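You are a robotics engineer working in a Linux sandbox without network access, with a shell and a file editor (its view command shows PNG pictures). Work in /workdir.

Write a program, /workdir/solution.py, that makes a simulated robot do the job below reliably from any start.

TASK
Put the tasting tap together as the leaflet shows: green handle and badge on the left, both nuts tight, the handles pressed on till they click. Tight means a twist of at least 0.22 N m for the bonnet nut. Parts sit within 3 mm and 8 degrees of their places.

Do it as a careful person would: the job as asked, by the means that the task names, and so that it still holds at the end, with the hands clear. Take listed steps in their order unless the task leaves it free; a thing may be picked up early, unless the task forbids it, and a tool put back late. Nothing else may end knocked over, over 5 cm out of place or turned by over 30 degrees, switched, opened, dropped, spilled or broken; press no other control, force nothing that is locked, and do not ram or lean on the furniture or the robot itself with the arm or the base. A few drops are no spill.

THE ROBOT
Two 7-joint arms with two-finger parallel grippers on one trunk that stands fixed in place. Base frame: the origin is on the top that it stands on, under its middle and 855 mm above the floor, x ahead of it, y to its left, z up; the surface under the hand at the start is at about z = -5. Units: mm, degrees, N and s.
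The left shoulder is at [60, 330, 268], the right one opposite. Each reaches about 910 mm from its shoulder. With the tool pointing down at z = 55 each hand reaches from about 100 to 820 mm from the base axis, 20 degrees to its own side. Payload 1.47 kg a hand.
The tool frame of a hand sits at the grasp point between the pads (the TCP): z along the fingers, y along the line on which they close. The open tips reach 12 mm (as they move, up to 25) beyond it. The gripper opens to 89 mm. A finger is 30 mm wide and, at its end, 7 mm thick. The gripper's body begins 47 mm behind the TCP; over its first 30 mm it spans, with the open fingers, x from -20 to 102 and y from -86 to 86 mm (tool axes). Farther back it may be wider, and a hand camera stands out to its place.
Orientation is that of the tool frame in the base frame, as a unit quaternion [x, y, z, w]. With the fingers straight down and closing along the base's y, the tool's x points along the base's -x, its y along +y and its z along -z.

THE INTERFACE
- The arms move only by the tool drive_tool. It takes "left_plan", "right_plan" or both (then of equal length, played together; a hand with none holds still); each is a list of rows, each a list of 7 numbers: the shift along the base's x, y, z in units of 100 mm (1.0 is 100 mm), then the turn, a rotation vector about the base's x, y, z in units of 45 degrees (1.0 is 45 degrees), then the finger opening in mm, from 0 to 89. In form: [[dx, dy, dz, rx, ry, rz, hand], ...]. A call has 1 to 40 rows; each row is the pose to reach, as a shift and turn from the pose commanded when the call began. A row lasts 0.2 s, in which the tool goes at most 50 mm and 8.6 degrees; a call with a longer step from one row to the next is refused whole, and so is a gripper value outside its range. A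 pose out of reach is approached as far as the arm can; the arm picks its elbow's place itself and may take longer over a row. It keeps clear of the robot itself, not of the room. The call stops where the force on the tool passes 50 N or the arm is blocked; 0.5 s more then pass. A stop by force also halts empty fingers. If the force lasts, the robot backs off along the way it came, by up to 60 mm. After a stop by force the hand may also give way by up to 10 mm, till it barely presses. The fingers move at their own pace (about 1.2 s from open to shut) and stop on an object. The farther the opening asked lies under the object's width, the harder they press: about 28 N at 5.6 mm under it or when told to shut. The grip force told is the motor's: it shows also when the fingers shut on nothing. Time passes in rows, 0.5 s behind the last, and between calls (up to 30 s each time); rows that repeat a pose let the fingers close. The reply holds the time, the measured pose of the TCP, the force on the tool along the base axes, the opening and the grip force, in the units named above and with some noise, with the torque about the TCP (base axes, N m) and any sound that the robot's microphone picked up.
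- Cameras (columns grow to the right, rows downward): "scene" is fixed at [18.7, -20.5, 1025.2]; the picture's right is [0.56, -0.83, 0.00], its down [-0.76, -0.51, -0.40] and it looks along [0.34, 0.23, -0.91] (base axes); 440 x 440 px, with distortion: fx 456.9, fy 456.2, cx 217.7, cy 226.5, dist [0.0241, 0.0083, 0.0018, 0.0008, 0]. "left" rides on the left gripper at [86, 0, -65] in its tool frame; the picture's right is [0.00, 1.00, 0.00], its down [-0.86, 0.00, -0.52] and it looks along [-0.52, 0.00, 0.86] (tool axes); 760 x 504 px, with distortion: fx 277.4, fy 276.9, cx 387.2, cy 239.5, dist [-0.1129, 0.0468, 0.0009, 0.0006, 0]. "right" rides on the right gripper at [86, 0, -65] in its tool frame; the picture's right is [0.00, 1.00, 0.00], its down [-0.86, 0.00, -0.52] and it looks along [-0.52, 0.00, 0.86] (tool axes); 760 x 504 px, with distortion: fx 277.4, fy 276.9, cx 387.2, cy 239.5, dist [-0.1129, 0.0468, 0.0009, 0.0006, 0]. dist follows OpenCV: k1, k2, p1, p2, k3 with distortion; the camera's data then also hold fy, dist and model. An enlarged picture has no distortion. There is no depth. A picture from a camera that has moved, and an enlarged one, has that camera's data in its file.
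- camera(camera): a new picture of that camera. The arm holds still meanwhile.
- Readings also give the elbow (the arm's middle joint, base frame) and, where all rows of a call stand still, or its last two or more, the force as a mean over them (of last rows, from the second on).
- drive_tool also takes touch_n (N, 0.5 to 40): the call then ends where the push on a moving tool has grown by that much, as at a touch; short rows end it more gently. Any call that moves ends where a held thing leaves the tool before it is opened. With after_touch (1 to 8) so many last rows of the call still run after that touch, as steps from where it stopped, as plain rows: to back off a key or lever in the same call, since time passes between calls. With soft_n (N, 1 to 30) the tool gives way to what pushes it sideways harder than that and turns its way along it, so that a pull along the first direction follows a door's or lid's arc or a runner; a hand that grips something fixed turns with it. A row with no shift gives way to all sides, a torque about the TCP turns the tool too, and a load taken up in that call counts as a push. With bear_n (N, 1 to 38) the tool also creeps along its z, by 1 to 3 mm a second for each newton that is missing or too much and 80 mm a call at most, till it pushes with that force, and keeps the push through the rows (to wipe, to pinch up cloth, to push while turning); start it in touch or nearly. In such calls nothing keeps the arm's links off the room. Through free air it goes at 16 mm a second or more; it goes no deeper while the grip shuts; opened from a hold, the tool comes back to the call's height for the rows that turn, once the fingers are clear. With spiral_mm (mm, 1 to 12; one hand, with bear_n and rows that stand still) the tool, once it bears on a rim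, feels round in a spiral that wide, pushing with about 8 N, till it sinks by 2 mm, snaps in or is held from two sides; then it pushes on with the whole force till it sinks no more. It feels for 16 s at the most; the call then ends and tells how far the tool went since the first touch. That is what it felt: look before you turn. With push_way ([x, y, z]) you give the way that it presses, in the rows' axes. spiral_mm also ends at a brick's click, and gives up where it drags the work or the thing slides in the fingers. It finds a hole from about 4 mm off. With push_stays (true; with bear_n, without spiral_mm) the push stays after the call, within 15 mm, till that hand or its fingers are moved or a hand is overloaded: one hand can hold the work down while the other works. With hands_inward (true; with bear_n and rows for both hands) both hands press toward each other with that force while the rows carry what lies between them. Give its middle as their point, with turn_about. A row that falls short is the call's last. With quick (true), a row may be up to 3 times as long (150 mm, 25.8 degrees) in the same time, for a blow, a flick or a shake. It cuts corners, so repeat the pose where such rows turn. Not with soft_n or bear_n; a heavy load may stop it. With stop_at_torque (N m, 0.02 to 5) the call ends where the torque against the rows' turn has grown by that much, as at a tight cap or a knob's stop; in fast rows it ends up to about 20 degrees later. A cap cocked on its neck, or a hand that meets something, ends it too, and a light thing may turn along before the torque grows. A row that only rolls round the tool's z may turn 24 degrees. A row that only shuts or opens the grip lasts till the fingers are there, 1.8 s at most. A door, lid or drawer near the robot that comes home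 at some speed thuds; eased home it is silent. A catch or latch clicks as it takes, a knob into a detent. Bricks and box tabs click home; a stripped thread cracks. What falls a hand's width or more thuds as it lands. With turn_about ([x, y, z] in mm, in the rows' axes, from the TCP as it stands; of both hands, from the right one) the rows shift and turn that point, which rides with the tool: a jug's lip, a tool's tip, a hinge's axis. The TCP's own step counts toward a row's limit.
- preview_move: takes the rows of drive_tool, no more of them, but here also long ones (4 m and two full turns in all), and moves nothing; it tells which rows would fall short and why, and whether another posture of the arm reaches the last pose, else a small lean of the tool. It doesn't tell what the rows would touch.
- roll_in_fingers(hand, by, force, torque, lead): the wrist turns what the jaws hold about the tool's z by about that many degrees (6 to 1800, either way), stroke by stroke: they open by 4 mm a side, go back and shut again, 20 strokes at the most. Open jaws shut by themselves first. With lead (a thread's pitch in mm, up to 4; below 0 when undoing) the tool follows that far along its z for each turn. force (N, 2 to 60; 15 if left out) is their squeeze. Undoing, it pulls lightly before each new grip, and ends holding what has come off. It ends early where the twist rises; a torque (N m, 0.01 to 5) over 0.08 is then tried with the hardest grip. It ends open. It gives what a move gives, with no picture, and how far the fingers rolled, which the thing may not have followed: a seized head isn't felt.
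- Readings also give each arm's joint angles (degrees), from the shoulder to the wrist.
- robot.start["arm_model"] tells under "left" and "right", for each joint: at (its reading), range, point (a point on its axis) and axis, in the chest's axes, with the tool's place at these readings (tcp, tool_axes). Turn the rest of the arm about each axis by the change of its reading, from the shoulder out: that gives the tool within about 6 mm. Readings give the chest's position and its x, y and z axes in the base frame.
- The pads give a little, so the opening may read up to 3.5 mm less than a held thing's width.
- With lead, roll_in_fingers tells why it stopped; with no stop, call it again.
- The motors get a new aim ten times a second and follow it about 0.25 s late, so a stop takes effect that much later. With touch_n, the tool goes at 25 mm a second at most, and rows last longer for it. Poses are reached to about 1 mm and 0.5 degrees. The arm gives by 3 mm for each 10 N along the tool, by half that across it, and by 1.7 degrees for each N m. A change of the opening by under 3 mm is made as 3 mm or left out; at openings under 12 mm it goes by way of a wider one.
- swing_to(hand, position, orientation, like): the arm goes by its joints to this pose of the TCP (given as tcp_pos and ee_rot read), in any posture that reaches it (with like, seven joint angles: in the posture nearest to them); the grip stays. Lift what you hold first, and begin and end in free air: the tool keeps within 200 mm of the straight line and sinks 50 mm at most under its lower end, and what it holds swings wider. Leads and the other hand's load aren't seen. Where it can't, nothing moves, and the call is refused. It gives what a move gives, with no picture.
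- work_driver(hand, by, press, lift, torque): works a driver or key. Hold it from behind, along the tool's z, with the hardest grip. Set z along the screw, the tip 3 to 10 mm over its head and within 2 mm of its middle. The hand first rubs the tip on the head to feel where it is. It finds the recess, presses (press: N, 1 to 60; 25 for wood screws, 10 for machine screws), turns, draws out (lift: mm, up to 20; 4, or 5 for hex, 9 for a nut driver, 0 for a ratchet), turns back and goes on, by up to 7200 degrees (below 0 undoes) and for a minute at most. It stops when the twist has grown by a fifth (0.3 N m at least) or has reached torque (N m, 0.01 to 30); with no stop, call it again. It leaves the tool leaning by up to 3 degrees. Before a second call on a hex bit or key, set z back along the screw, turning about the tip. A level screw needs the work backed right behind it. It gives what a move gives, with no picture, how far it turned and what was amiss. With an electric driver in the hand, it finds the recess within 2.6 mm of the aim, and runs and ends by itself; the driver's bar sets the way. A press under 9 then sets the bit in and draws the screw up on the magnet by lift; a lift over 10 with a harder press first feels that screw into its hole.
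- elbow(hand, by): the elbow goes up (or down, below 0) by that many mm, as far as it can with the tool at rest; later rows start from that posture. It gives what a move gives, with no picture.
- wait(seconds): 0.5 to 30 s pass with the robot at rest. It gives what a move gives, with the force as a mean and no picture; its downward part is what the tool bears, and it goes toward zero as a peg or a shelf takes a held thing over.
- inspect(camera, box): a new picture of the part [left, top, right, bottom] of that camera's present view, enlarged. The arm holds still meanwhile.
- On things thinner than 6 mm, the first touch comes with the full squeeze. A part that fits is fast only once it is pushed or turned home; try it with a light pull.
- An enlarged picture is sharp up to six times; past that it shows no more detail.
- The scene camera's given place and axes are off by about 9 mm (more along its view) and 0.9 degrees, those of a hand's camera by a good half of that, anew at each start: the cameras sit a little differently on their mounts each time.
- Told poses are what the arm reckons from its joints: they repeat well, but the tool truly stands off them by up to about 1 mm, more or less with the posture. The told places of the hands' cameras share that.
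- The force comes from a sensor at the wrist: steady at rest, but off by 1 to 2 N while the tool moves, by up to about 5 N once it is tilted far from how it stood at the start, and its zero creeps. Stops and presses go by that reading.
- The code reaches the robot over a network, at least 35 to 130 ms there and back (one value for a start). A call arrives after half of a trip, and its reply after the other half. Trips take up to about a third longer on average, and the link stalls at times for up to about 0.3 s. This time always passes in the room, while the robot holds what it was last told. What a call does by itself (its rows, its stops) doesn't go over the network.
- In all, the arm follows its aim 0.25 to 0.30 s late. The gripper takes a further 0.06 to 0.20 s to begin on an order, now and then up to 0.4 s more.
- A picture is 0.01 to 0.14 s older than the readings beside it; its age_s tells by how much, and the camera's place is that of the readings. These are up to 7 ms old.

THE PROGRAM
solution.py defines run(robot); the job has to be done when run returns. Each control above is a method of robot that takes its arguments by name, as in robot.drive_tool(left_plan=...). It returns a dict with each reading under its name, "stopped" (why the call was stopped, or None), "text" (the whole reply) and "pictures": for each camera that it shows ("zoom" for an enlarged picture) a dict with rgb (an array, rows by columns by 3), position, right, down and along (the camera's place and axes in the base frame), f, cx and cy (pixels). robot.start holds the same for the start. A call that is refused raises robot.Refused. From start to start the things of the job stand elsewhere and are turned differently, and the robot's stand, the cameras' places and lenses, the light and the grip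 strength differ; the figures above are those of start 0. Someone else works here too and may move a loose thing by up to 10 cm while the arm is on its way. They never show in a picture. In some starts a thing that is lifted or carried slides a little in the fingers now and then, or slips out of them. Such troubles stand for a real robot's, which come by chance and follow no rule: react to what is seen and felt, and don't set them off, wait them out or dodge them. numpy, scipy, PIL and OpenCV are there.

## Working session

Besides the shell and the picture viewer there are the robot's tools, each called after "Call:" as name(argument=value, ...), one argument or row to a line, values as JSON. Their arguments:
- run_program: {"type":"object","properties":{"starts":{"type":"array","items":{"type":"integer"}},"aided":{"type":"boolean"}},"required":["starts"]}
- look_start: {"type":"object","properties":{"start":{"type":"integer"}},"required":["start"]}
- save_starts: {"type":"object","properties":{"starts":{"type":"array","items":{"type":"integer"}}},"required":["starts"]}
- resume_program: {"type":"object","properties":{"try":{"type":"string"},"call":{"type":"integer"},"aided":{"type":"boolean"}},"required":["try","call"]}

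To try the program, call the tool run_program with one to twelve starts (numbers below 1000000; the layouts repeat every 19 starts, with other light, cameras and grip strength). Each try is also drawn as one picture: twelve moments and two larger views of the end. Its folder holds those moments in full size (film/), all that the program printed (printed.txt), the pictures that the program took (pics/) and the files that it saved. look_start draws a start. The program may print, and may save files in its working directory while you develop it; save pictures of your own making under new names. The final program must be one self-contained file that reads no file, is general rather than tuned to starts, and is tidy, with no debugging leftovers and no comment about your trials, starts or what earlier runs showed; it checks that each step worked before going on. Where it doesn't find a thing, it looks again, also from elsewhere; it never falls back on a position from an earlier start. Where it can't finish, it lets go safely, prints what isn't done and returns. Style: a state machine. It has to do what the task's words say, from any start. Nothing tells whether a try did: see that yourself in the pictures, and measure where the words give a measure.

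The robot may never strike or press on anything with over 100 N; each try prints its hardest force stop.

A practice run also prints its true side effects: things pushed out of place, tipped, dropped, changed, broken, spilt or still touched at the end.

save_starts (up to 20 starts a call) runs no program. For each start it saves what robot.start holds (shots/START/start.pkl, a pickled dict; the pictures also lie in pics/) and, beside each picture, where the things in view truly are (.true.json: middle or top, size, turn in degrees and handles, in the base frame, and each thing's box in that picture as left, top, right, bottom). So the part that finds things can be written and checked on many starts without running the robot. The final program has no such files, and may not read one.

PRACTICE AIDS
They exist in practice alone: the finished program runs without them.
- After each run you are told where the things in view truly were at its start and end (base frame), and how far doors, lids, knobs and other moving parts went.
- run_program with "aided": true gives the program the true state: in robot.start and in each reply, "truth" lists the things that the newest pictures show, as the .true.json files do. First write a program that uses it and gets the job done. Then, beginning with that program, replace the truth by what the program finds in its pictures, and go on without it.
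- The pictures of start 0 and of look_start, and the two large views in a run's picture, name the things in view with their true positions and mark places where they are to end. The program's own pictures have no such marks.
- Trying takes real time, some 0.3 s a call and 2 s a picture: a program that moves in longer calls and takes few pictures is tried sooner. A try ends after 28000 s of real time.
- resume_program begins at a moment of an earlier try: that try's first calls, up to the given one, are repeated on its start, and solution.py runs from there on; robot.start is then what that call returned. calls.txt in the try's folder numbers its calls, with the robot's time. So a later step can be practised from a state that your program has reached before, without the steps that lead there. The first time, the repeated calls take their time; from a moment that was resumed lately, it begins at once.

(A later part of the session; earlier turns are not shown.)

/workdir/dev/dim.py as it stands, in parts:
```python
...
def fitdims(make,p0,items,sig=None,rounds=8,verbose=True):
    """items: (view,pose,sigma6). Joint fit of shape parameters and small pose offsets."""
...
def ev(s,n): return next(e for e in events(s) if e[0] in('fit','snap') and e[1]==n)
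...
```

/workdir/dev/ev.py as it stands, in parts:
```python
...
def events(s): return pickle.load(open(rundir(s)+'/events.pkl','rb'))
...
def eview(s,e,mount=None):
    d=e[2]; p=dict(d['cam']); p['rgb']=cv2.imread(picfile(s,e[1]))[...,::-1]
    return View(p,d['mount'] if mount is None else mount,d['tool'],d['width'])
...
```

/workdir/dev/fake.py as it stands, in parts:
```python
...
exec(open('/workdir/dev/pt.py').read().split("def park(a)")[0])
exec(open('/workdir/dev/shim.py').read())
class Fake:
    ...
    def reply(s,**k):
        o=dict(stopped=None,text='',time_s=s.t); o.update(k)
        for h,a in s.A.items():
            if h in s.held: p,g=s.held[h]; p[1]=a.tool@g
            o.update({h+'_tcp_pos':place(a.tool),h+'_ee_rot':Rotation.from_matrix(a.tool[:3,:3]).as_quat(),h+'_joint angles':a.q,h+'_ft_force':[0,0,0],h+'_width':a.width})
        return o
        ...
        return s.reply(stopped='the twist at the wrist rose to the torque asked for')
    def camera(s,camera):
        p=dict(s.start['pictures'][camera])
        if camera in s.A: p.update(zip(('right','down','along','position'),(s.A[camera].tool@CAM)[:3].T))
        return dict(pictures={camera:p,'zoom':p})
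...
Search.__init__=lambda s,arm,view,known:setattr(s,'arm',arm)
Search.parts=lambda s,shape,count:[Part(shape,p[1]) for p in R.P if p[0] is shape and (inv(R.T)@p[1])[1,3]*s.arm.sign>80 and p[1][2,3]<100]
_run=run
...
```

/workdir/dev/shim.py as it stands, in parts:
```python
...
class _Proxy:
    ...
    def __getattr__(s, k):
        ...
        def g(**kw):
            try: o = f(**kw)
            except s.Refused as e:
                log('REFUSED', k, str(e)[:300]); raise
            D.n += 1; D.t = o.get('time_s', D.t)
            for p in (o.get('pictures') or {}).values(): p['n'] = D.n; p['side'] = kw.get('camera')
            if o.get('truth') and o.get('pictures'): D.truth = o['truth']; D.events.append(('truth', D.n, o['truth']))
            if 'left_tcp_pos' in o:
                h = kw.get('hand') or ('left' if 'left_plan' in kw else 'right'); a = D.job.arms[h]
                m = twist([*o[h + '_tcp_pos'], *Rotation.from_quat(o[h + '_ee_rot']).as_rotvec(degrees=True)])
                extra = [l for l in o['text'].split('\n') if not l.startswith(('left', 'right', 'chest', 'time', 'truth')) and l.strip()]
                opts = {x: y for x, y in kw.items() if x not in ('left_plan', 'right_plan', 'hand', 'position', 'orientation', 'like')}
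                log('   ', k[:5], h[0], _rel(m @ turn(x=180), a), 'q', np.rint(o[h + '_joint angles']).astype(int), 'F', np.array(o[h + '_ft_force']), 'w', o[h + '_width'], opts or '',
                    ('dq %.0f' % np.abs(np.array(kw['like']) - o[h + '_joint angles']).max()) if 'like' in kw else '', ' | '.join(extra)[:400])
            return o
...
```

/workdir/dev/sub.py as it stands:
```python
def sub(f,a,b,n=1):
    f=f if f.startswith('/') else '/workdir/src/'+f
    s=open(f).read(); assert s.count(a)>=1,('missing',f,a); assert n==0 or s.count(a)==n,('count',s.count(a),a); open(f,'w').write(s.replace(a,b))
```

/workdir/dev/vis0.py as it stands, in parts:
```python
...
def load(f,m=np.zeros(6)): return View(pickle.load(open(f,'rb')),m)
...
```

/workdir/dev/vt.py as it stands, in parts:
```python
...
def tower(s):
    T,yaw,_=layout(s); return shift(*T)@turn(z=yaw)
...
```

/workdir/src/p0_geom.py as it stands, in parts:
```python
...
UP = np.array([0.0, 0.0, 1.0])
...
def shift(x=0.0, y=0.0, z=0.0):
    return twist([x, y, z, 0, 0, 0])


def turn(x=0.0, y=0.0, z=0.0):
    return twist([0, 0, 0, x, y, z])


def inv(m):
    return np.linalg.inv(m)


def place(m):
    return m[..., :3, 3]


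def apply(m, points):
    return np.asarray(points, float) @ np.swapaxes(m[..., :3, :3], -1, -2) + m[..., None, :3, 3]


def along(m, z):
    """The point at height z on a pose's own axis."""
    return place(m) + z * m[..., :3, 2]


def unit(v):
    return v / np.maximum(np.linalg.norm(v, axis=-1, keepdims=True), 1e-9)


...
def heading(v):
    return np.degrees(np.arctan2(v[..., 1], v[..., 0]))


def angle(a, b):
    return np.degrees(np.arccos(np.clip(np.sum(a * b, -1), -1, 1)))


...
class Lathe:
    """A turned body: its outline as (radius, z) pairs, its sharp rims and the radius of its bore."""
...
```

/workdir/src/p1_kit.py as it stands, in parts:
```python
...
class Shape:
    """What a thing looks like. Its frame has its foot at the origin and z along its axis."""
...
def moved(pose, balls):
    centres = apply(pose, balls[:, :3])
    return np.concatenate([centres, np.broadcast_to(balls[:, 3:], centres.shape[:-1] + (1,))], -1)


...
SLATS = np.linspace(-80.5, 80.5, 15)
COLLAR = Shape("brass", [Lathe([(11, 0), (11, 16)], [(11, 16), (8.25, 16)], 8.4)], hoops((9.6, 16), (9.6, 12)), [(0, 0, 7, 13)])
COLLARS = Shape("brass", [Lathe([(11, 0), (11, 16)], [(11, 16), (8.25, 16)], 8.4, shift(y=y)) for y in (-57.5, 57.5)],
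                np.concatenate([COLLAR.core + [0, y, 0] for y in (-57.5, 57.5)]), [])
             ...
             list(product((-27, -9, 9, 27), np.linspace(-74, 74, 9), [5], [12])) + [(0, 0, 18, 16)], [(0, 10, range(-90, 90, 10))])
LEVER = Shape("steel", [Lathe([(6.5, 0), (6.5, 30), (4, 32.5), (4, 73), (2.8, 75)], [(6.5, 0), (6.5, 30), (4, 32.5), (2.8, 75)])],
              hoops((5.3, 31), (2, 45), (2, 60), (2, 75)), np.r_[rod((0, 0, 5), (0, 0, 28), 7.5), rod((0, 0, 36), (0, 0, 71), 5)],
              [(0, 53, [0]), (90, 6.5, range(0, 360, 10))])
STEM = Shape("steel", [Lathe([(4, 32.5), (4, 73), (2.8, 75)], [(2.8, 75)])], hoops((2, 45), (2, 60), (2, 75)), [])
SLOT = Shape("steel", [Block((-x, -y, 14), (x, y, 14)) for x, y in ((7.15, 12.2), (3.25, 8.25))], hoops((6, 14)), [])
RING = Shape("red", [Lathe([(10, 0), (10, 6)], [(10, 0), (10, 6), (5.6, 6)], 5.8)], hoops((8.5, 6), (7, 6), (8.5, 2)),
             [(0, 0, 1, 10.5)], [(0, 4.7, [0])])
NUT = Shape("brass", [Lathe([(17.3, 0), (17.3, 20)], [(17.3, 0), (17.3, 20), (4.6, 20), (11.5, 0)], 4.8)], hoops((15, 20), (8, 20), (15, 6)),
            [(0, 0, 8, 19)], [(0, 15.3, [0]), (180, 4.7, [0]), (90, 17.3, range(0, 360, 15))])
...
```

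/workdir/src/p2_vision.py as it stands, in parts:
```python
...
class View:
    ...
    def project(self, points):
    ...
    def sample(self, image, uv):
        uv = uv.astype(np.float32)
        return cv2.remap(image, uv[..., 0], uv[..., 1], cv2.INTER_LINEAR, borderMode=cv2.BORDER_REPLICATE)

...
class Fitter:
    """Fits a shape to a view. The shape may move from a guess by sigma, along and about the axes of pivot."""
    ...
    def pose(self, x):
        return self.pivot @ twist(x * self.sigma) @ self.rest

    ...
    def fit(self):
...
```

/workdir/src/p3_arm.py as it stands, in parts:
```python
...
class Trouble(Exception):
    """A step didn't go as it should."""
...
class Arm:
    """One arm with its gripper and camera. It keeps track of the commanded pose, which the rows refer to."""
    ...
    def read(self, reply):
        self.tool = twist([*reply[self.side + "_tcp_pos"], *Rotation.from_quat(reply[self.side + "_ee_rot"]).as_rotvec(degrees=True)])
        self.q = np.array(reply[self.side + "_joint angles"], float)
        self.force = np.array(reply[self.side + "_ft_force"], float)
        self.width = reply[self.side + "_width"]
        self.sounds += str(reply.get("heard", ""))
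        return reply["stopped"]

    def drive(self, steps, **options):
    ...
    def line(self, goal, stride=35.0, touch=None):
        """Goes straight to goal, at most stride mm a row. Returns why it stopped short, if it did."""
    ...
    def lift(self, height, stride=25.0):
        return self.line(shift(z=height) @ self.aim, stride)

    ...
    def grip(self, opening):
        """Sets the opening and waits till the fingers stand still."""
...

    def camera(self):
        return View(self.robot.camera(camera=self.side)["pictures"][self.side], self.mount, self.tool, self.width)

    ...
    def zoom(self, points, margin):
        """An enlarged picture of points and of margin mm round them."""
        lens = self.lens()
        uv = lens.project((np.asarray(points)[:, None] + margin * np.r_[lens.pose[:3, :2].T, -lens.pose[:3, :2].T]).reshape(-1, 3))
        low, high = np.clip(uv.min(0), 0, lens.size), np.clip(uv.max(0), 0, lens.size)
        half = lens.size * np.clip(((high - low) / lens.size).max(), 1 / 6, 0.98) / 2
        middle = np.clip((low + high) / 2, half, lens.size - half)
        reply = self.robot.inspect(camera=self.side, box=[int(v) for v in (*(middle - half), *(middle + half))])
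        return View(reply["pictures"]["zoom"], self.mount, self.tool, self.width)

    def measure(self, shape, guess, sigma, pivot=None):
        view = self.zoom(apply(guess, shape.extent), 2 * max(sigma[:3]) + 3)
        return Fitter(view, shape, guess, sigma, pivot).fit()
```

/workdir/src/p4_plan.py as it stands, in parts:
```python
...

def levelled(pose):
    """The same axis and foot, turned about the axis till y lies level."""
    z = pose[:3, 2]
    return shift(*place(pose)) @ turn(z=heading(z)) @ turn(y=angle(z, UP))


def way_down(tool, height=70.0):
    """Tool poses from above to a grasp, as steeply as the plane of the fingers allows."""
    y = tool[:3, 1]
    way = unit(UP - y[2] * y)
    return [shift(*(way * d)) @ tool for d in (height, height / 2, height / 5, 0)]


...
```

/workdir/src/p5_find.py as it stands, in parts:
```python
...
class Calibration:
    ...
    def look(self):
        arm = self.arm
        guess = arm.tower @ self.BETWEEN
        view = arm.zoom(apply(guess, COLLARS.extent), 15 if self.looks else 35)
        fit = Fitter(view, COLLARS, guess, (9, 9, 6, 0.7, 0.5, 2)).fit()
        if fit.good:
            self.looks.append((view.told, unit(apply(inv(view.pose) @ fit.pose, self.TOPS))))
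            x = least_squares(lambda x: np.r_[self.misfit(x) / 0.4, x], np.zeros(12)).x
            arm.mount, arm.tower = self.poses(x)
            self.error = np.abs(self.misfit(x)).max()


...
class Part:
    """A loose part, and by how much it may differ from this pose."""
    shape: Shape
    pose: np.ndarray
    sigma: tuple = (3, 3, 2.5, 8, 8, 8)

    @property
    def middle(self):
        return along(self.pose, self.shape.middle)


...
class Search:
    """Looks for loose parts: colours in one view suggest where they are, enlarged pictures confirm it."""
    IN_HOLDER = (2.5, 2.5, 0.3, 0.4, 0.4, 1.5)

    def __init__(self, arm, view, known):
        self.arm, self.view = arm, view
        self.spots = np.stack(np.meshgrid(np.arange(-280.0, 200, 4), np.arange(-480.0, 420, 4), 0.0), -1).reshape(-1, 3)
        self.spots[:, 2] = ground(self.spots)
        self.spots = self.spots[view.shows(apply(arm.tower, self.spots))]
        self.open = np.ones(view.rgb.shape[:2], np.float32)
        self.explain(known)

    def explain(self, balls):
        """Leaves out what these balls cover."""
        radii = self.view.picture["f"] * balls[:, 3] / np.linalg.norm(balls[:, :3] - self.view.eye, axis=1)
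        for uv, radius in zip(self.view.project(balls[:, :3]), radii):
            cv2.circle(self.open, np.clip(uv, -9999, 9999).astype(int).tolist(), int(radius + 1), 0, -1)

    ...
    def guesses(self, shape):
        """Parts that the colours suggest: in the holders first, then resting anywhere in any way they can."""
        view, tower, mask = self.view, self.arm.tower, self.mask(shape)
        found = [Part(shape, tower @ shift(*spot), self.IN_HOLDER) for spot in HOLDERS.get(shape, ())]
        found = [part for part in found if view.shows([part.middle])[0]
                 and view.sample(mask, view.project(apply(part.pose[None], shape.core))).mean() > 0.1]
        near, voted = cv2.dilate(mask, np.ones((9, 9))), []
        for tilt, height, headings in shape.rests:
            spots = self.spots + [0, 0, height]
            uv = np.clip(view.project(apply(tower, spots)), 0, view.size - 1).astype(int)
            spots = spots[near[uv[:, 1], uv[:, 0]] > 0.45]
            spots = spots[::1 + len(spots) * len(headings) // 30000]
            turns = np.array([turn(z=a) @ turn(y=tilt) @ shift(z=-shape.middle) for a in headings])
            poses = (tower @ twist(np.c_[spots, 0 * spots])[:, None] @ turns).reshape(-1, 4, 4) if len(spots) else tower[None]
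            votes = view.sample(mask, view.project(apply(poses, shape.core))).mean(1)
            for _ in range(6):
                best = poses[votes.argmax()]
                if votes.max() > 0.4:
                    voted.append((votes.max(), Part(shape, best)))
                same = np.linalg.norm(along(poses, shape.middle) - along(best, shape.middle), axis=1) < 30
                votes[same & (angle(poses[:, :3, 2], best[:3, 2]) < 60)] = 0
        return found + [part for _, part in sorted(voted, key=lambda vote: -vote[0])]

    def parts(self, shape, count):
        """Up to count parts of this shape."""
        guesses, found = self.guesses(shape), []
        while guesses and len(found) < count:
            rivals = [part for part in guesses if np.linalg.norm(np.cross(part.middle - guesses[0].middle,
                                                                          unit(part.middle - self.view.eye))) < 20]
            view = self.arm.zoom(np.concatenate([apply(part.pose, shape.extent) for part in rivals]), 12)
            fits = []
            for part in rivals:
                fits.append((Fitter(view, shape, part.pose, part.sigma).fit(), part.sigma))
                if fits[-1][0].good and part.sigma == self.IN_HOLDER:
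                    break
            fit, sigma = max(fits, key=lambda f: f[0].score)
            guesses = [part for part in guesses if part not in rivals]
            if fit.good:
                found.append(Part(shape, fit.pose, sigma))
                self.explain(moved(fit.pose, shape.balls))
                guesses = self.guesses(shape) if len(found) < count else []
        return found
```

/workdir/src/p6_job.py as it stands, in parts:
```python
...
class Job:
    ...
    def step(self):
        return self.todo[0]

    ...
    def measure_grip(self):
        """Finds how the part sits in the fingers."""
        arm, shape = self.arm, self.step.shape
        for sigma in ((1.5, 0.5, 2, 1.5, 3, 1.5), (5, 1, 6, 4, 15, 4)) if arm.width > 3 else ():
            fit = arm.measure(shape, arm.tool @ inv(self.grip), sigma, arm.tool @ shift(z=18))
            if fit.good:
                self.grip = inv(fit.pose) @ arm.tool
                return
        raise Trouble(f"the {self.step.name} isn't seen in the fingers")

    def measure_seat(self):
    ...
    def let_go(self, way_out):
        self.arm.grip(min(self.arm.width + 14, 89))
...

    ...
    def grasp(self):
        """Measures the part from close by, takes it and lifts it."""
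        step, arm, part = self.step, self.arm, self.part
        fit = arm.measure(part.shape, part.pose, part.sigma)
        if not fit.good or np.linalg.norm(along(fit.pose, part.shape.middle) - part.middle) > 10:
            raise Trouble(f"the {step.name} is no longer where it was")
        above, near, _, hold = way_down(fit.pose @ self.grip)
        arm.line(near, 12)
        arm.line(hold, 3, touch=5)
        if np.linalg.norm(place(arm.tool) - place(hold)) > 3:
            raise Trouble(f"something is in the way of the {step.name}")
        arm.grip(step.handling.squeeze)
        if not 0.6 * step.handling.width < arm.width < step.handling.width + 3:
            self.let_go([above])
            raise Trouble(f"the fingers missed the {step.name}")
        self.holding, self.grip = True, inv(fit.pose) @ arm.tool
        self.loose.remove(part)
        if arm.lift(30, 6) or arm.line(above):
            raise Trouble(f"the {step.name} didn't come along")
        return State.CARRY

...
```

```bash
cd /workdir && rm -f /tmp/a.png
python - <<'E'
exec(open('/workdir/dev/dim.py').read())
def ring(p):
    R,ri,z0,z1=p
    return Shape("red",[Lathe([(R,z0),(R,z1)],[(R,z0),(R,z1),(ri,z1)],5.8)],RING.core,[])
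items=[]
for s,n in((46,137),(51,145)): items.append((eview(s,ev(s,n)),tower(s)@shift(-95,190,12),(.5,.5,.3,.3,.3,0)))
for s,n in((46,154),(46,156),(46,158),(51,195),(51,197),(51,199)): items.append((eview(s,ev(s,n)),tower(s)@shift(-30,57.5,192),(.5,.5,.3,.3,.3,0)))
p,P=fitdims(ring,[9.7,5.5,0,6],items,rounds=12)
held=[]
for s,n,z in((46,144,21.8),(46,149,21.8),(51,152,22.1),(51,157,22.1)):
    v=eview(s,ev(s,n)); 
    class R: start=pickle.load(open(f'shots/{s}/start.pkl','rb'))
    t=v.told@inv(Arm(R,'left').camera_on_tool); v.tool=t
    f=Fitter(v,ring(p),t@shift(z=z)@turn(x=180),(2,2,2,2,2,2)).fit(); print(place(inv(t)@f.pose),z,f.edges)
print(inv(shift(-96.5,189.8,33.8)@turn(z=30)@turn(x=180))@[-95,190,12,1],inv(shift(-96,189.6,34.1)@turn(z=30)@turn(x=180))@[-95,190,12,1])
def collar(p):
    R,ri,z1=p
    return Shape("brass", [Lathe([(R, 0), (R, z1)], [(R, z1), (ri, z1)], 8.4)], COLLAR.core, [])
items=[]
for s in (46,51):
    for e in events(s):
        if e[0]=='fit' and e[2]['shape']=='COLLAR': items.append((eview(s,e),tower(s)@inv(e[2]['tower'])@e[2]['guess'],(.5,.5,.3,.1,.1,0)))
p,P=fitdims(collar,[11,8.25,16],items[:7],rounds=8)
E
```

```text
dims [ 9.76  5.28 -0.38  5.56] sd [0.02 0.02 0.34 0.32]
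   [-0.31  0.45  0.03 -0.02  0.03  0.  ] e0.90
   [-0.22  0.09  0.1   0.09 -0.05  0.  ] e0.91
   [-0.33  0.38 -0.13  0.02  0.    0.  ] e0.83
   [-0.27  0.64  0.05 -0.03  0.12  0.  ] e0.84
   [-0.33  0.12 -0.05 -0.05  0.05  0.  ] e0.80
   [-0.14  0.02 -0.01 -0.02 -0.09  0.  ] e0.33
   [-0.49 -0.13 -0.08 -0.06  0.02  0.  ] e0.42
   [-0.24  1.02  0.02  0.12  0.09  0.  ] e0.83
[ 0.29  0.12 22.24] 21.8 0.9770466866822182
[ 0.3   0.11 22.24] 21.8 0.9433518634906716
[ 0.56 -0.06 23.26] 22.1 0.9566490986125843
[ 0.48 -0.06 23.3 ] 22.1 0.9554571493446852
[ 1.4   0.58 21.8   1.  ] [ 1.07  0.15 22.1   1.  ]
dims [10.87  8.15 15.98] sd [0.03 0.02 0.33]
   [-0.28  0.65 -0.18  0.    0.01  0.  ] e0.94
   [ 0.09 -0.28 -0.06 -0.    0.    0.  ] e0.91
   [-0.09  0.77 -0.12 -0.    0.    0.  ] e0.82
   [ 0.08  0.34  0.09 -0.02  0.    0.  ] e0.97
   [-0.1  -0.4   0.14 -0.01  0.01  0.  ] e0.95
   [-0.11 -0.59  0.18 -0.01  0.01  0.  ] e0.98
   [ 0.33  0.44 -0.05  0.01 -0.    0.  ] e0.85
```

```bash
cd /workdir && rm -f /tmp/a.png; python - <<'E'
exec(open('/workdir/dev/dim.py').read())
import json
e=[x for x in events(51) if x[0]=='truth'][30]
for t in e[2]: print({k:v for k,v in t.items() if k not in('box',)})
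def nut(p):
    R,ri,z1=p
    return Shape("brass", [Lathe([(R, 0), (R, z1)], [(R,0),(R, z1), (ri, z1)], 4.8)], NUT.core, [])
items=[]
for s in (20,22,26,27,29,30,34,37):
    tr=None
    for e in events(s):
        if e[0]=='truth' and e[2]: tr=e[2]
        if e[0]=='snap' and e[2]['tag']=='bonnet nut':
            v=eview(s,e); c=min((t['centre'] for t in tr if t['name']=='bonnet nut'),key=lambda c:np.linalg.norm(v.project([c])[0]-v.size/2))
            items.append((v,shift(*c)@shift(z=-10),(1,1,.3,.1,.1,0)))
items=[(v,Fitter(v,NUT,m,s).fit().pose,s) for v,m,s in items]
p,P=fitdims(nut,[17.3,4.6,20],items,rounds=8)
E
```

```text
{'name': 'drip grid', 'centre': [536.0, 164.0, 84.0], 'size': [168.0, 74.0, 30.0], 'yaw': -105.0, 'tilt': 0, 'foot_top_z': [69.0, 99.0]}
{'name': 'tap lever', 'centre': [435.0, 220.0, 37.0], 'size': [13.0, 13.0, 75.0], 'yaw': -105.0, 'tilt': 0, 'foot_top_z': [-1.0, 74.0]}
{'name': 'seal ring', 'centre': [352.0, 242.0, 14.0], 'size': [20.0, 19.0, 6.0], 'yaw': -105.0, 'tilt': 0, 'foot_top_z': [11.0, 17.0]}
{'name': 'tap badge', 'centre': [394.0, -322.0, 31.0], 'size': [47.0, 8.0, 64.0], 'yaw': -105.0, 'tilt': 0, 'foot_top_z': [-1.0, 64.0]}
{'name': 'tap lever', 'centre': [411.0, 133.0, 37.0], 'size': [13.0, 13.0, 75.0], 'yaw': -105.0, 'tilt': 0, 'foot_top_z': [-1.0, 74.0]}
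{'name': 'seal ring', 'centre': [329.0, 155.0, 14.0], 'size': [20.0, 19.0, 6.0], 'yaw': -105.0, 'tilt': 0, 'foot_top_z': [11.0, 17.0]}
{'name': 'tap badge', 'centre': [415.0, -240.0, 31.0], 'size': [47.0, 8.0, 64.0], 'yaw': -105.0, 'tilt': 0, 'foot_top_z': [-1.0, 64.0]}
{'name': 'bonnet nut', 'centre': [227.0, -190.0, 9.0], 'size': [35.0, 34.0, 20.0], 'yaw': -105.0, 'tilt': 0, 'foot_top_z': [-1.0, 19.0]}
{'name': 'tap handle', 'centre': [297.0, -297.0, 41.0], 'size': [27.0, 27.0, 84.0], 'yaw': -105.0, 'tilt': 0, 'foot_top_z': [-1.0, 83.0]}
{'name': 'bonnet nut', 'centre': [227.0, -276.0, 9.0], 'size': [35.0, 34.0, 20.0], 'yaw': -128.0, 'tilt': 0, 'foot_top_z': [-1.0, 19.0]}
{'name': 'tap handle', 'centre': [319.0, -215.0, 41.0], 'size': [27.0, 27.0, 84.0], 'yaw': -105.0, 'tilt': 0, 'foot_top_z': [-1.0, 83.0]}
{'name': 'tap leaflet', 'centre': [686.0, 54.0, 123.0], 'size': [420.0, 193.0, 265.0], 'yaw': -105.0, 'tilt': 0, 'foot_top_z': [-10.0, 255.0]}
{'name': 'crown cap', 'centre': [375.0, -533.0, 263.0], 'size': [31.0, 29.0, 6.0], 'yaw': -67.0, 'tilt': 0, 'foot_top_z': [260.0, 267.0]}
{'name': 'tap tower', 'centre': [372.0, -53.0, 101.0], 'size': [200.0, 200.0, 204.0], 'yaw': -105.0, 'tilt': 0, 'foot_top_z': [-1.0, 203.0]}
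{'name': 'blue work board', 'centre': [367.0, -52.0, 8.0], 'size': [680.0, 320.0, 35.0], 'yaw': -105.0, 'tilt': 0, 'foot_top_z': [-10.0, 25.0]}
{'name': 'bean packet', 'centre': [315.0, 449.0, 50.0], 'size': [100.0, 29.0, 135.0], 'yaw': -105.0, 'tilt': 0, 'foot_top_z': [-17.0, 118.0]}
dims [17.24  4.48 19.78] sd [0.01 0.01 0.07]
   [-0.04  0.05 -0.01  0.03 -0.01  0.  ] e0.90
   [-0.03 -0.   -0.01 -0.   -0.03  0.  ] e0.90
   [-0.06  0.04 -0.    0.01 -0.01  0.  ] e0.90
   [-0.05  0.01  0.   -0.02  0.01  0.  ] e0.82
   [-0.07  0.08 -0.04  0.02 -0.01  0.  ] e0.87
   [-0.02 -0.    0.06  0.01  0.01  0.  ] e0.84
   [-0.03  0.03  0.07  0.03  0.04  0.  ] e0.90
   [-0.01  0.02  0.05  0.01  0.03  0.  ] e0.84
   [-0.03  0.04  0.04  0.01  0.02  0.  ] e0.96
   [-0.04  0.03 -0.02  0.02  0.01  0.  ] e0.88
   [-0.03  0.03  0.06  0.04 -0.01  0.  ] e0.92
   [-0.03  0.01 -0.04 -0.01  0.04  0.  ] e0.85
   [-0.03  0.06 -0.    0.01  0.01  0.  ] e0.89
   [-0.    0.    0.1   0.    0.03  0.  ] e0.88
   [-0.06  0.07 -0.06  0.02 -0.01  0.  ] e0.85
   [-0.05 -0.02 -0.17 -0.01  0.    0.  ] e0.82
```

```bash
cd /workdir && python - <<'E'
exec(open('/workdir/dev/sub.py').read())
f='p1_kit.py'
sub(f,'''COLLAR = Shape("brass", [Lathe([(11, 0), (11, 16)], [(11, 16), (8.25, 16)], 8.4)],''','''COLLAR = Shape("brass", [Lathe([(10.9, 0), (10.9, 16)], [(10.9, 16), (8.15, 16)], 8.3)],''')
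sub(f,'''[Lathe([(11, 0), (11, 16)], [(11, 16), (8.25, 16)], 8.4, shift(y=y))''','''[Lathe([(10.9, 0), (10.9, 16)], [(10.9, 16), (8.15, 16)], 8.3, shift(y=y))''')
sub(f,'''[Lathe([(6.5, 0), (6.5, 30), (4, 32.5), (4, 73), (2.8, 75)], [(6.5, 0), (6.5, 30), (4, 32.5), (2.8, 75)])]''','''[Lathe([(4.5, 0), (6.27, 1.5), (6.27, 29.8), (3.94, 31.9), (3.94, 71.5), (2.6, 74.9)],
                              [(6.27, 1.5), (6.27, 29.8), (3.94, 31.9), (2.6, 74.9)])]''')
sub(f,'''[Lathe([(4, 32.5), (4, 73), (2.8, 75)], [(2.8, 75)])]''','''[Lathe([(3.94, 32), (3.94, 71.5), (2.6, 74.9)], [(2.6, 74.9)])]''')
sub(f,'''[Lathe([(10, 0), (10, 6)], [(10, 0), (10, 6), (5.6, 6)], 5.8)]''','''[Lathe([(9.73, 0), (9.73, 6)], [(9.73, 0), (9.73, 6), (5.27, 6)], 5.4)]''')
sub(f,'''[Lathe([(17.3, 0), (17.3, 20)], [(17.3, 0), (17.3, 20), (4.6, 20), (11.5, 0)], 4.8)]''','''[Lathe([(17.2, 0), (17.2, 20)], [(17.2, 0), (17.2, 20), (4.5, 20), (11.5, 0)], 4.7)]''')
f='p3_arm.py'
sub(f,'''        self.sounds += str(reply.get("heard", ""))
''','''        self.sounds += str(reply.get("heard", ""))
        self.still = False
''')
sub(f,'''    def camera(self):
''','''    def settle(self):
        """Lets the hand come to rest, as a picture is a little older than the pose told with it."""
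        if not self.still:
            self.read(self.robot.wait(seconds=0.5))
            self.still = True

    def camera(self):
        self.settle()
''')
sub(f,'''        lens = self.lens()
        uv =''','''        self.settle()
        lens = self.lens()
        uv =''')
sub(f,'''    def measure(self, shape, guess, sigma, pivot=None):
        view = self.zoom(apply(guess, shape.extent), 2 * max(sigma[:3]) + 3)
        return Fitter(view, shape, guess, sigma, pivot).fit()
''','''    def measure(self, shape, guess, *sigmas, pivot=None):
        """Fits a shape near a guess. Each further, wider sigma is believed only if it fits clearly better."""
        view = self.zoom(apply(guess, shape.extent), 2 * max(sigmas[-1][:3]) + 3)
        fits = [Fitter(view, shape, guess, sigma, pivot).fit() for sigma in sigmas]
        return fits[np.argmax([fit.score - 0.06 * rank for rank, fit in enumerate(fits)])]
''')
f='p4_plan.py'
sub(f,'''def levelled(pose):
    """The same axis and foot, turned about the axis till y lies level."""
    z = pose[:3, 2]
    return shift(*place(pose)) @ turn(z=heading(z)) @ turn(y=angle(z, UP))


''','')
f='p5_find.py'
sub(f,'''                    voted.append((votes.max(), Part(shape, best)))''','''                    voted.append((votes.max(), Part(shape, best, self.STANDING if height > 25 else self.LYING)))''')
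sub(f,'''    sigma: tuple = (3, 3, 2.5, 8, 8, 8)
''','''    sigma: tuple
''')
sub(f,'''    IN_HOLDER = (2.5, 2.5, 0.3, 0.4, 0.4, 1.5)
''','''    IN_HOLDER, STANDING, LYING = (2, 2, 0.3, 0.1, 0.1, 1.5), (3, 3, 1, 0.5, 0.5, 8), (3, 3, 2.5, 8, 8, 8)
''')
s=open('src/'+f).read(); i=s.index('    def parts(self, shape, count):')
open('src/'+f,'w').write(s[:i]+'''    def parts(self, shape, count):
        """Up to count parts of this shape, the clearest first."""
        view, guesses, found = self.view, self.guesses(shape), []
        while guesses and sum(fit.score > 0.6 for fit, _ in found) < count:
            ray = unit(guesses[0].middle - view.eye)
            rivals = [part for part in guesses if np.linalg.norm(np.cross(part.middle - view.eye, ray)) < 20]
            close_up, fits = self.arm.zoom(np.concatenate([apply(part.pose, shape.extent) for part in rivals]), 12), []
            for part in rivals:
                fits.append((Fitter(close_up, shape, part.pose, part.sigma).fit(), part.sigma))
                if fits[-1][0].score > 0.6 and part.sigma == self.IN_HOLDER:
                    break
            fit, sigma = max(fits, key=lambda f: f[0].score)
            if fit.good:
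                found.append((fit, sigma))
            if fit.score > 0.6:
                self.explain(moved(fit.pose, shape.balls))
            guesses = [part for part in guesses if part not in rivals
                       and view.sample(self.open, view.project(apply(part.pose[None], shape.core))).mean() > 0.4]
        parts = []
        for fit, sigma in sorted(found, key=lambda f: -f[0].score):
            if len(parts) < count and all(np.linalg.norm(part.middle - along(fit.pose, shape.middle)) > 12 for part in parts):
                parts.append(Part(shape, fit.pose, sigma))
                self.explain(moved(fit.pose, shape.balls))
        return parts


''')
f='p6_job.py'
sub(f,'''        arm, shape = self.arm, self.step.shape
        for sigma in ((1.5, 0.5, 2, 1.5, 3, 1.5), (5, 1, 6, 4, 15, 4)) if arm.width > 3 else ():
            fit = arm.measure(shape, arm.tool @ inv(self.grip), sigma, arm.tool @ shift(z=18))
            if fit.good:
                self.grip = inv(fit.pose) @ arm.tool
                return
        raise Trouble(f"the {self.step.name} isn't seen in the fingers")
''','''        arm = self.arm
        arm.settle()
        fit = arm.measure(self.step.shape, arm.tool @ inv(self.grip), (0.5, 0.4, 0.5, 0.2, 0.2, 0.2), (2, 0.5, 3, 1.5, 3, 1.5),
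                          (5, 1, 6, 4, 15, 4), pivot=arm.tool @ shift(z=18))
        if not fit.good or arm.width < 3:
            raise Trouble(f"the {self.step.name} isn't seen in the fingers")
        self.grip = inv(fit.pose) @ arm.tool
''')
sub(f,'''        fit = arm.measure(part.shape, part.pose, part.sigma)
        if not fit.good or np.linalg.norm(along(fit.pose, part.shape.middle) - part.middle) > 10:
            raise Trouble(f"the {step.name} is no longer where it was")
        above, near, _, hold = way_down(fit.pose @ self.grip)
        arm.line(near, 12)
        arm.line(hold, 3, touch=5)
        if np.linalg.norm(place(arm.tool) - place(hold)) > 3:
            raise Trouble(f"something is in the way of the {step.name}")
        arm.grip(step.handling.squeeze)
''','''        for stage in (1, 3):
            fit = arm.measure(part.shape, part.pose, (*part.sigma[:3], 0.1, 0.1, 0.1), part.sigma)
            if not fit.good or np.linalg.norm(along(fit.pose, part.shape.middle) - part.middle) > 10:
                raise Trouble(f"the {step.name} is no longer where it was")
            part.pose, way = fit.pose, way_down(fit.pose @ self.grip)
            arm.line(way[stage], 4, touch=5)
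            if np.linalg.norm(place(arm.tool) - place(way[stage])) > 3:
                raise Trouble(f"something is in the way of the {step.name}")
        arm.grip(step.handling.squeeze)
''')
sub(f,"self.let_go([above])\n            raise Trouble(f\"the fingers missed","self.let_go(way[:1])\n            raise Trouble(f\"the fingers missed")
sub(f,"if arm.lift(30, 6) or arm.line(above):","if arm.lift(30, 6) or arm.line(way[0]):")
sub('/workdir/dev/fake.py',"    def camera(s,camera):","    def wait(s,seconds): s.t+=seconds; return s.reply()\n    def camera(s,camera):")
sub('/workdir/dev/fake.py',"Part(shape,p[1])","Part(shape,p[1],Search.LYING)")
sub('/workdir/dev/shim.py',"            if 'left_tcp_pos' in o:","            if 'left_tcp_pos' in o and (k != 'wait' or o.get('heard')):")
E
sh dev/fakeall.sh 13 8; ./build.sh dbg
```

```text
13: OK| robot 619 s, cpu 40 s, calls 394|
8: OK| robot 632 s, cpu 42 s, calls 398|
1461 solution.py
```

Call:
run_program(
  starts=[51,52,46,42,39,43],
  aided=true,
)

```text
start 51: the program ran to its end; ended at 612 s after 368 calls; force stops 0; side effects: none; picture: runs/021_start51/film.png
truly, at the start (base frame, mm): drip grid middle [517.0, 141.0, 14.0], turned -105.0 degrees; tap lever middle [435.0, 220.0, 37.0], turned -105.0 degrees; seal ring middle [352.0, 242.0, 14.0], turned -105.0 degrees; tap badge middle [394.0, -322.0, 31.0], turned -105.0 degrees; tap lever middle [411.0, 133.0, 37.0], turned -105.0 degrees; seal ring middle [329.0, 155.0, 14.0], turned -105.0 degrees; tap badge middle [415.0, -240.0, 31.0], turned -105.0 degrees; bonnet nut middle [227.0, -190.0, 9.0], turned -105.0 degrees; tap handle middle [297.0, -297.0, 41.0], turned -105.0 degrees; bonnet nut middle [227.0, -276.0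, 9.0], turned -128.0 degrees; tap handle middle [319.0, -215.0, 41.0], turned -105.0 degrees; crown cap middle [279.0, -515.0, 263.0], turned -91.0 degrees; crown cap middle [375.0, -533.0, 263.0], turned -67.0 degrees; tap tower middle [372.0, -53.0, 101.0], turned -105.0 degrees; blue work board middle [367.0, -52.0, 8.0], turned -105.0 degrees; beer bottle middle [279.0, -515.0, 128.0], turned -91.0 degrees
truly, at the end (base frame, mm): drip grid middle [319.0, -39.0, 26.0], turned -105.0 degrees; tap lever middle [358.0, 11.0, 197.0], turned -105.0 degrees; seal ring middle [359.0, 10.0, 194.0], turned -166.0 degrees; tap badge middle [394.0, -322.0, 31.0], turned -105.0 degrees; tap lever middle [329.0, -101.0, 197.0], turned -165.0 degrees; seal ring middle [329.0, -102.0, 194.0], turned -89.0 degrees; tap badge middle [415.0, -240.0, 31.0], turned -105.0 degrees; bonnet nut middle [358.0, 11.0, 191.0], turned -173.0 degrees; tap handle middle [297.0, -297.0, 41.0], turned -105.0 degrees; bonnet nut middle [227.0, -276.0, 9.0], turned -128.0 degrees; tap handle middle [319.0, -215.0, 41.0], turned -105.0 degrees; beer bottle middle [279.0, -515.0, 128.0], turned -91.0 degrees; beer bottle middle [375.0, -533.0, 128.0], turned -67.0 degrees; tap tower middle [372.0, -53.0, 101.0], turned -105.0 degrees; right curtain middle [345.0, 579.0, 349.0], slid to 644.6 (shut 0.0, open 806.0); tap leaflet middle [686.0, 54.0, 123.0], turned -105.0 degrees
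truly, parts that move: ring pull turns from 0 (shut) to 85 (open) degrees: -0 at the start, -0 to -0 on the way, -0 at the end; right curtain slides from 0 (shut) to 806 (open) mm: 644.6 at the start, 644.6 to 644.6 on the way, 644.6 at the end
GRASP: the right bonnet nut is no longer where it was
GRASP: the right bonnet nut is no longer where it was
GRASP: the right bonnet nut is no longer where it was
GRASP: the right bonnet nut is no longer where it was
GRASP: the right bonnet nut is no longer where it was
GRASP: the right bonnet nut is no longer where it was
GRASP: the right bonnet nut is no longer where it was
GRASP: the right bonnet nut is no longer where it was
Not done: right bonnet nut, green badge, white badge, green handle, white handle

start 52: the program ran to its end; ended at 496 s after 355 calls; force stops 0; side effects: none; picture: runs/021_start52/film.png
truly, at the start (base frame, mm): drip grid middle [487.0, 173.0, 16.0], turned -102.0 degrees; tap lever middle [400.0, 247.0, 39.0], turned -102.0 degrees; seal ring middle [317.0, 265.0, 16.0], turned -102.0 degrees; tap badge middle [390.0, -297.0, 33.0], turned -102.0 degrees; tap lever middle [382.0, 159.0, 39.0], turned -102.0 degrees; seal ring middle [298.0, 176.0, 16.0], turned -102.0 degrees; tap badge middle [407.0, -214.0, 33.0], turned -102.0 degrees; bonnet nut middle [247.0, -187.0, 11.0], turned 138.0 degrees; tap handle middle [292.0, -277.0, 43.0], turned -102.0 degrees; bonnet nut middle [224.0, -297.0, 11.0], turned -102.0 degrees; tap handle middle [309.0, -193.0, 43.0], turned -102.0 degrees; crown cap middle [286.0, -496.0, 266.0], turned -88.0 degrees; crown cap middle [383.0, -508.0, 266.0], turned -64.0 degrees; tap tower middle [353.0, -29.0, 103.0], turned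 -102.0 degrees; tap leaflet middle [653.0, 96.0, 125.0], turned -100.0 degrees; blue work board middle [348.0, -28.0, 10.0], turned -102.0 degrees
truly, at the end (base frame, mm): drip grid middle [299.0, -18.0, 28.0], turned -102.0 degrees; tap lever middle [336.0, 34.0, 199.0], turned -161.0 degrees; seal ring middle [312.0, -80.0, 196.0], turned 155.0 degrees; tap badge middle [390.0, -297.0, 33.0], turned -102.0 degrees; tap lever middle [313.0, -80.0, 199.0], turned -161.0 degrees; seal ring middle [336.0, 35.0, 196.0], turned -86.0 degrees; tap badge middle [407.0, -214.0, 33.0], turned -102.0 degrees; bonnet nut middle [247.0, -187.0, 11.0], turned 138.0 degrees; tap handle middle [292.0, -277.0, 43.0], turned -102.0 degrees; bonnet nut middle [224.0, -297.0, 11.0], turned -102.0 degrees; tap handle middle [309.0, -193.0, 43.0], turned -102.0 degrees; crown cap middle [286.0, -496.0, 266.0], turned -88.0 degrees; crown cap middle [383.0, -508.0, 266.0], turned -64.0 degrees; crown cap middle [287.0, -633.0, 266.0], turned -110.0 degrees; crown cap middle [382.0, -630.0, 266.0], turned -124.0 degrees; crown cap middle [473.0, -598.0, 266.0], turned -90.0 degrees
truly, parts that move: right curtain slides from 0 (shut) to 806 (open) mm: 644.6 at the start, 644.6 to 644.6 on the way, 644.6 at the end; ring pull turns from 0 (shut) to 85 (open) degrees: -0 at the start, -0 to -0 on the way, -0 at the end
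GRASP: the left bonnet nut is no longer where it was
GRASP: the left bonnet nut is no longer where it was
GRASP: the left bonnet nut is no longer where it was
GRASP: the left bonnet nut is no longer where it was
GRASP: the left bonnet nut is no longer where it was
GRASP: the left bonnet nut is no longer where it was
GRASP: the left bonnet nut is no longer where it was
GRASP: the left bonnet nut is no longer where it was
Not done: left bonnet nut, right bonnet nut, green badge, white badge, green handle, white handle

start 46: the program ran to its end; ended at 802 s after 448 calls; force stops 0; side effects: none; picture: runs/021_start46/film.png
truly, at the start (base frame, mm): drip grid middle [514.0, 245.0, 17.0], turned -96.0 degrees; tap lever middle [419.0, 309.0, 39.0], turned -96.0 degrees; seal ring middle [335.0, 318.0, 17.0], turned -96.0 degrees; tap badge middle [467.0, -233.0, 34.0], turned -96.0 degrees; tap lever middle [411.0, 220.0, 39.0], turned -96.0 degrees; seal ring middle [326.0, 228.0, 17.0], turned -96.0 degrees; tap badge middle [475.0, -148.0, 34.0], turned -96.0 degrees; bonnet nut middle [299.0, -125.0, 12.0], turned 69.0 degrees; tap handle middle [392.0, -244.0, 13.0], turned 89.0 degrees; bonnet nut middle [296.0, -237.0, 12.0], turned -18.0 degrees; tap handle middle [408.0, -141.0, 13.0], turned 111.0 degrees; tap tower middle [402.0, 30.0, 104.0], turned -96.0 degrees; crown cap middle [384.0, -442.0, 266.0], turned -82.0 degrees; crown cap middle [482.0, -443.0, 266.0], turned -58.0 degrees; blue work board middle [397.0, 30.0, 10.0], turned -96.0 degrees; beer bottle middle [384.0, -442.0, 130.0], turned -82.0 degrees
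truly, at the end (base frame, mm): drip grid middle [347.0, 35.0, 29.0], turned -96.0 degrees; tap lever middle [378.0, 90.0, 199.0], turned -140.0 degrees; seal ring middle [367.0, -25.0, 197.0], turned 162.0 degrees; tap badge middle [464.0, 50.0, 224.0], turned -96.0 degrees; tap lever middle [366.0, -26.0, 199.0], turned -156.0 degrees; seal ring middle [378.0, 91.0, 197.0], turned -130.0 degrees; tap badge middle [459.0, -4.0, 224.0], turned -96.0 degrees; bonnet nut middle [378.0, 90.0, 194.0], turned 94.0 degrees; tap handle middle [378.0, 90.0, 261.0], turned -133.0 degrees; bonnet nut middle [366.0, -25.0, 194.0], turned 13.0 degrees; tap handle middle [366.0, -26.0, 261.0], turned -93.0 degrees; crown cap middle [384.0, -442.0, 266.0], turned -82.0 degrees; crown cap middle [482.0, -443.0, 266.0], turned -58.0 degrees; ring pull middle [268.0, -482.0, 156.0], turned to -0.0 degrees (shut 0.0, open 85.0); beer bottle middle [384.0, -442.0, 130.0], turned -82.0 degrees; beer bottle middle [482.0, -443.0, 130.0], turned -58.0 degrees
truly, parts that move: ring pull turns from 0 (shut) to 85 (open) degrees: -0 at the start, -0 to -0 on the way, -0 at the end; right curtain slides from 0 (shut) to 806 (open) mm: 644.6 at the start, 644.6 to 644.6 on the way, 644.6 at the end
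The tap is assembled.

start 42: the program ran to its end; ended at 878 s after 507 calls; force stops 0; side effects: none; picture: runs/021_start42/film.png
truly, at the start (base frame, mm): drip grid middle [471.0, 302.0, 16.0], turned -87.0 degrees; tap lever middle [368.0, 352.0, 38.0], turned -87.0 degrees; seal ring middle [283.0, 348.0, 16.0], turned -87.0 degrees; tap badge middle [495.0, -177.0, 33.0], turned -87.0 degrees; tap lever middle [372.0, 262.0, 38.0], turned -87.0 degrees; seal ring middle [288.0, 258.0, 16.0], turned -87.0 degrees; tap badge middle [491.0, -92.0, 33.0], turned -87.0 degrees; bonnet nut middle [296.0, -102.0, 11.0], turned -87.0 degrees; tap handle middle [396.0, -182.0, 43.0], turned -87.0 degrees; bonnet nut middle [365.0, -274.0, 9.0], turned -164.0 degrees; tap handle middle [391.0, -97.0, 43.0], turned -87.0 degrees; crown cap middle [445.0, -396.0, 265.0], turned -73.0 degrees; crown cap middle [542.0, -383.0, 265.0], turned -49.0 degrees; tap tower middle [392.0, 73.0, 103.0], turned -87.0 degrees; right curtain middle [173.0, 666.0, 350.0], slid to 644.6 (shut 0.0, open 806.0); tap leaflet middle [654.0, 227.0, 124.0], turned -86.0 degrees
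truly, at the end (base frame, mm): drip grid middle [337.0, 70.0, 28.0], turned -87.0 degrees; tap lever middle [359.0, 130.0, 198.0], turned -132.0 degrees; seal ring middle [366.0, 14.0, 195.0], turned 167.0 degrees; tap badge middle [451.0, 103.0, 223.0], turned -87.0 degrees; tap lever middle [365.0, 13.0, 198.0], turned -148.0 degrees; seal ring middle [360.0, 130.0, 195.0], turned -71.0 degrees; tap badge middle [453.0, 49.0, 223.0], turned -87.0 degrees; bonnet nut middle [359.0, 129.0, 192.0], turned -57.0 degrees; tap handle middle [359.0, 130.0, 260.0], turned -57.0 degrees; bonnet nut middle [365.0, 14.0, 192.0], turned -43.0 degrees; tap handle middle [366.0, 13.0, 260.0], turned -86.0 degrees; crown cap middle [445.0, -396.0, 265.0], turned -73.0 degrees; crown cap middle [542.0, -383.0, 265.0], turned -49.0 degrees; crown cap middle [480.0, -528.0, 265.0], turned -95.0 degrees; crown cap middle [572.0, -502.0, 265.0], turned -109.0 degrees; crown cap middle [651.0, -448.0, 265.0], turned -75.0 degrees
truly, parts that move: right curtain slides from 0 (shut) to 806 (open) mm: 644.6 at the start, 644.6 to 644.6 on the way, 644.6 at the end; ring pull turns from 0 (shut) to 85 (open) degrees: -0 at the start, -0 to -0 on the way, -0 at the end
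APPROACH: the right bonnet nut is out of reach
GRASP: the right bonnet nut is no longer where it was
CHECK: the right bonnet nut isn't on its seat
The tap is assembled.

start 39: the program ran to its end; ended at 441 s after 536 calls; force stops 0; side effects: none; picture: runs/021_start39/film.png
truly, at the start (base frame, mm): drip grid middle [394.0, 409.0, 17.0], turned -80.0 degrees; tap lever middle [286.0, 445.0, 40.0], turned -80.0 degrees; seal ring middle [202.0, 431.0, 17.0], turned -80.0 degrees; tap badge middle [478.0, -64.0, 35.0], turned -80.0 degrees; tap lever middle [301.0, 357.0, 40.0], turned -80.0 degrees; seal ring middle [218.0, 342.0, 17.0], turned -80.0 degrees; tap badge middle [463.0, 20.0, 35.0], turned -80.0 degrees; bonnet nut middle [305.0, -10.0, 12.0], turned -102.0 degrees; tap handle middle [373.0, -108.0, 14.0], turned 27.0 degrees; bonnet nut middle [284.0, -171.0, 12.0], turned -122.0 degrees; tap handle middle [364.0, 2.0, 44.0], turned -80.0 degrees; tap tower middle [344.0, 172.0, 104.0], turned -80.0 degrees; crown cap middle [455.0, -287.0, 267.0], turned -66.0 degrees; crown cap middle [550.0, -262.0, 267.0], turned -42.0 degrees; tap leaflet middle [580.0, 397.0, 126.0], turned -79.0 degrees; blue work board middle [340.0, 171.0, 11.0], turned -80.0 degrees
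truly, at the end (base frame, mm): drip grid middle [372.0, 389.0, 51.0], turned -169.0 degrees; tap lever middle [286.0, 445.0, 40.0], turned -80.0 degrees; seal ring middle [202.0, 431.0, 17.0], turned -80.0 degrees; tap badge middle [478.0, -64.0, 35.0], turned -80.0 degrees; tap lever middle [300.0, 356.0, 40.0], turned -80.0 degrees; seal ring middle [218.0, 342.0, 17.0], turned -80.0 degrees; tap badge middle [463.0, 20.0, 35.0], turned -80.0 degrees; bonnet nut middle [305.0, -10.0, 12.0], turned -102.0 degrees; tap handle middle [375.0, -111.0, 14.0], turned -49.0 degrees; bonnet nut middle [284.0, -171.0, 12.0], turned -122.0 degrees; tap handle middle [364.0, 2.0, 44.0], turned -80.0 degrees; ring pull middle [354.0, -357.0, 157.0], turned to -0.0 degrees (shut 0.0, open 85.0); beer bottle middle [455.0, -287.0, 131.0], turned -66.0 degrees; beer bottle middle [550.0, -262.0, 131.0], turned -42.0 degrees; tap tower middle [344.0, 172.0, 104.0], turned -80.0 degrees; tap leaflet middle [580.0, 397.0, 126.0], turned -79.0 degrees
truly, parts that move: right curtain slides from 0 (shut) to 806 (open) mm: 644.6 at the start, 644.6 to 644.6 on the way, 644.6 at the end; ring pull turns from 0 (shut) to 85 (open) degrees: -0 at the start, -0 to -0 on the way, -0 at the end
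GRASP: the drip grid is no longer where it was
CARRY: it found no way there; nothing moved
CARRY: the drip grid isn't seen in the fingers
FIND: the drip grid isn't found
CHECK: the drip grid isn't on its seat
FIND: the drip grid isn't found
FIND: the drip grid isn't found
Not done: drip grid, left lever, right lever, left seal ring, right seal ring, left bonnet nut, right bonnet nut, green badge, white badge, green handle, white handle

start 43: the program ran to its end; ended at 1198 s after 722 calls; force stops 0; side effects: none; picture: runs/021_start43/film.png
truly, at the start (base frame, mm): drip grid middle [424.0, 312.0, 15.0], turned -82.0 degrees; tap lever middle [317.0, 352.0, 37.0], turned -82.0 degrees; seal ring middle [233.0, 340.0, 15.0], turned -82.0 degrees; tap badge middle [493.0, -163.0, 32.0], turned -82.0 degrees; tap lever middle [330.0, 263.0, 37.0], turned -82.0 degrees; seal ring middle [246.0, 251.0, 15.0], turned -82.0 degrees; tap badge middle [481.0, -78.0, 32.0], turned -82.0 degrees; bonnet nut middle [291.0, -81.0, 10.0], turned 28.0 degrees; tap handle middle [382.0, -161.0, 11.0], turned 15.0 degrees; bonnet nut middle [334.0, -217.0, 10.0], turned -98.0 degrees; tap handle middle [382.0, -93.0, 42.0], turned -82.0 degrees; tap tower middle [367.0, 77.0, 102.0], turned -82.0 degrees; crown cap middle [464.0, -385.0, 264.0], turned -68.0 degrees; tap leaflet middle [610.0, 265.0, 123.0], turned -85.0 degrees; right curtain middle [94.0, 647.0, 349.0], slid to 644.6 (shut 0.0, open 806.0); crown cap middle [559.0, -363.0, 264.0], turned -44.0 degrees
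truly, at the end (base frame, mm): drip grid middle [313.0, 68.0, 27.0], turned -82.0 degrees; tap lever middle [329.0, 129.0, 197.0], turned -141.0 degrees; tap badge middle [423.0, 112.0, 222.0], turned -82.0 degrees; tap lever middle [347.0, 15.0, 197.0], turned -157.0 degrees; tap badge middle [431.0, 58.0, 222.0], turned -82.0 degrees; bonnet nut middle [329.0, 130.0, 191.0], turned 30.0 degrees; tap handle middle [329.0, 129.0, 259.0], turned -85.0 degrees; bonnet nut middle [346.0, 15.0, 191.0], turned -29.0 degrees; tap handle middle [346.0, 15.0, 260.0], turned -79.0 degrees; crown cap middle [464.0, -385.0, 264.0], turned -68.0 degrees; crown cap middle [559.0, -363.0, 264.0], turned -44.0 degrees; crown cap middle [511.0, -514.0, 264.0], turned -90.0 degrees; crown cap middle [599.0, -479.0, 264.0], turned -104.0 degrees; crown cap middle [674.0, -417.0, 264.0], turned -70.0 degrees; ring pull middle [360.0, -452.0, 154.0], turned to -0.0 degrees (shut 0.0, open 85.0); beer bottle middle [464.0, -385.0, 128.0], turned -68.0 degrees
truly, parts that move: right curtain slides from 0 (shut) to 806 (open) mm: 644.6 at the start, 644.6 to 644.6 on the way, 644.6 at the end; ring pull turns from 0 (shut) to 85 (open) degrees: -0 at the start, -0 to -0 on the way, -0 at the end
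GRASP: the left bonnet nut is no longer where it was
INSERT: the green badge doesn't go in
INSERT: the white badge doesn't go in
CARRY: the right arm stopped on its way (stopped in row 3 (right hand): the held thing left the tool; the commanded pose is now the measured one)
CHECK: the green handle isn't on its seat
CARRY: it found no way there; nothing moved
CARRY: it found no way there; nothing moved
SET_DOWN: the right arm finds no way
CHECK: the white handle isn't on its seat
FIND: the white handle isn't found
FIND: the white handle isn't found
FIND: the white handle isn't found
FIND: the white handle isn't found
FIND: the white handle isn't found
FIND: the white handle isn't found
FIND: the white handle isn't found
Not done: white handle
```

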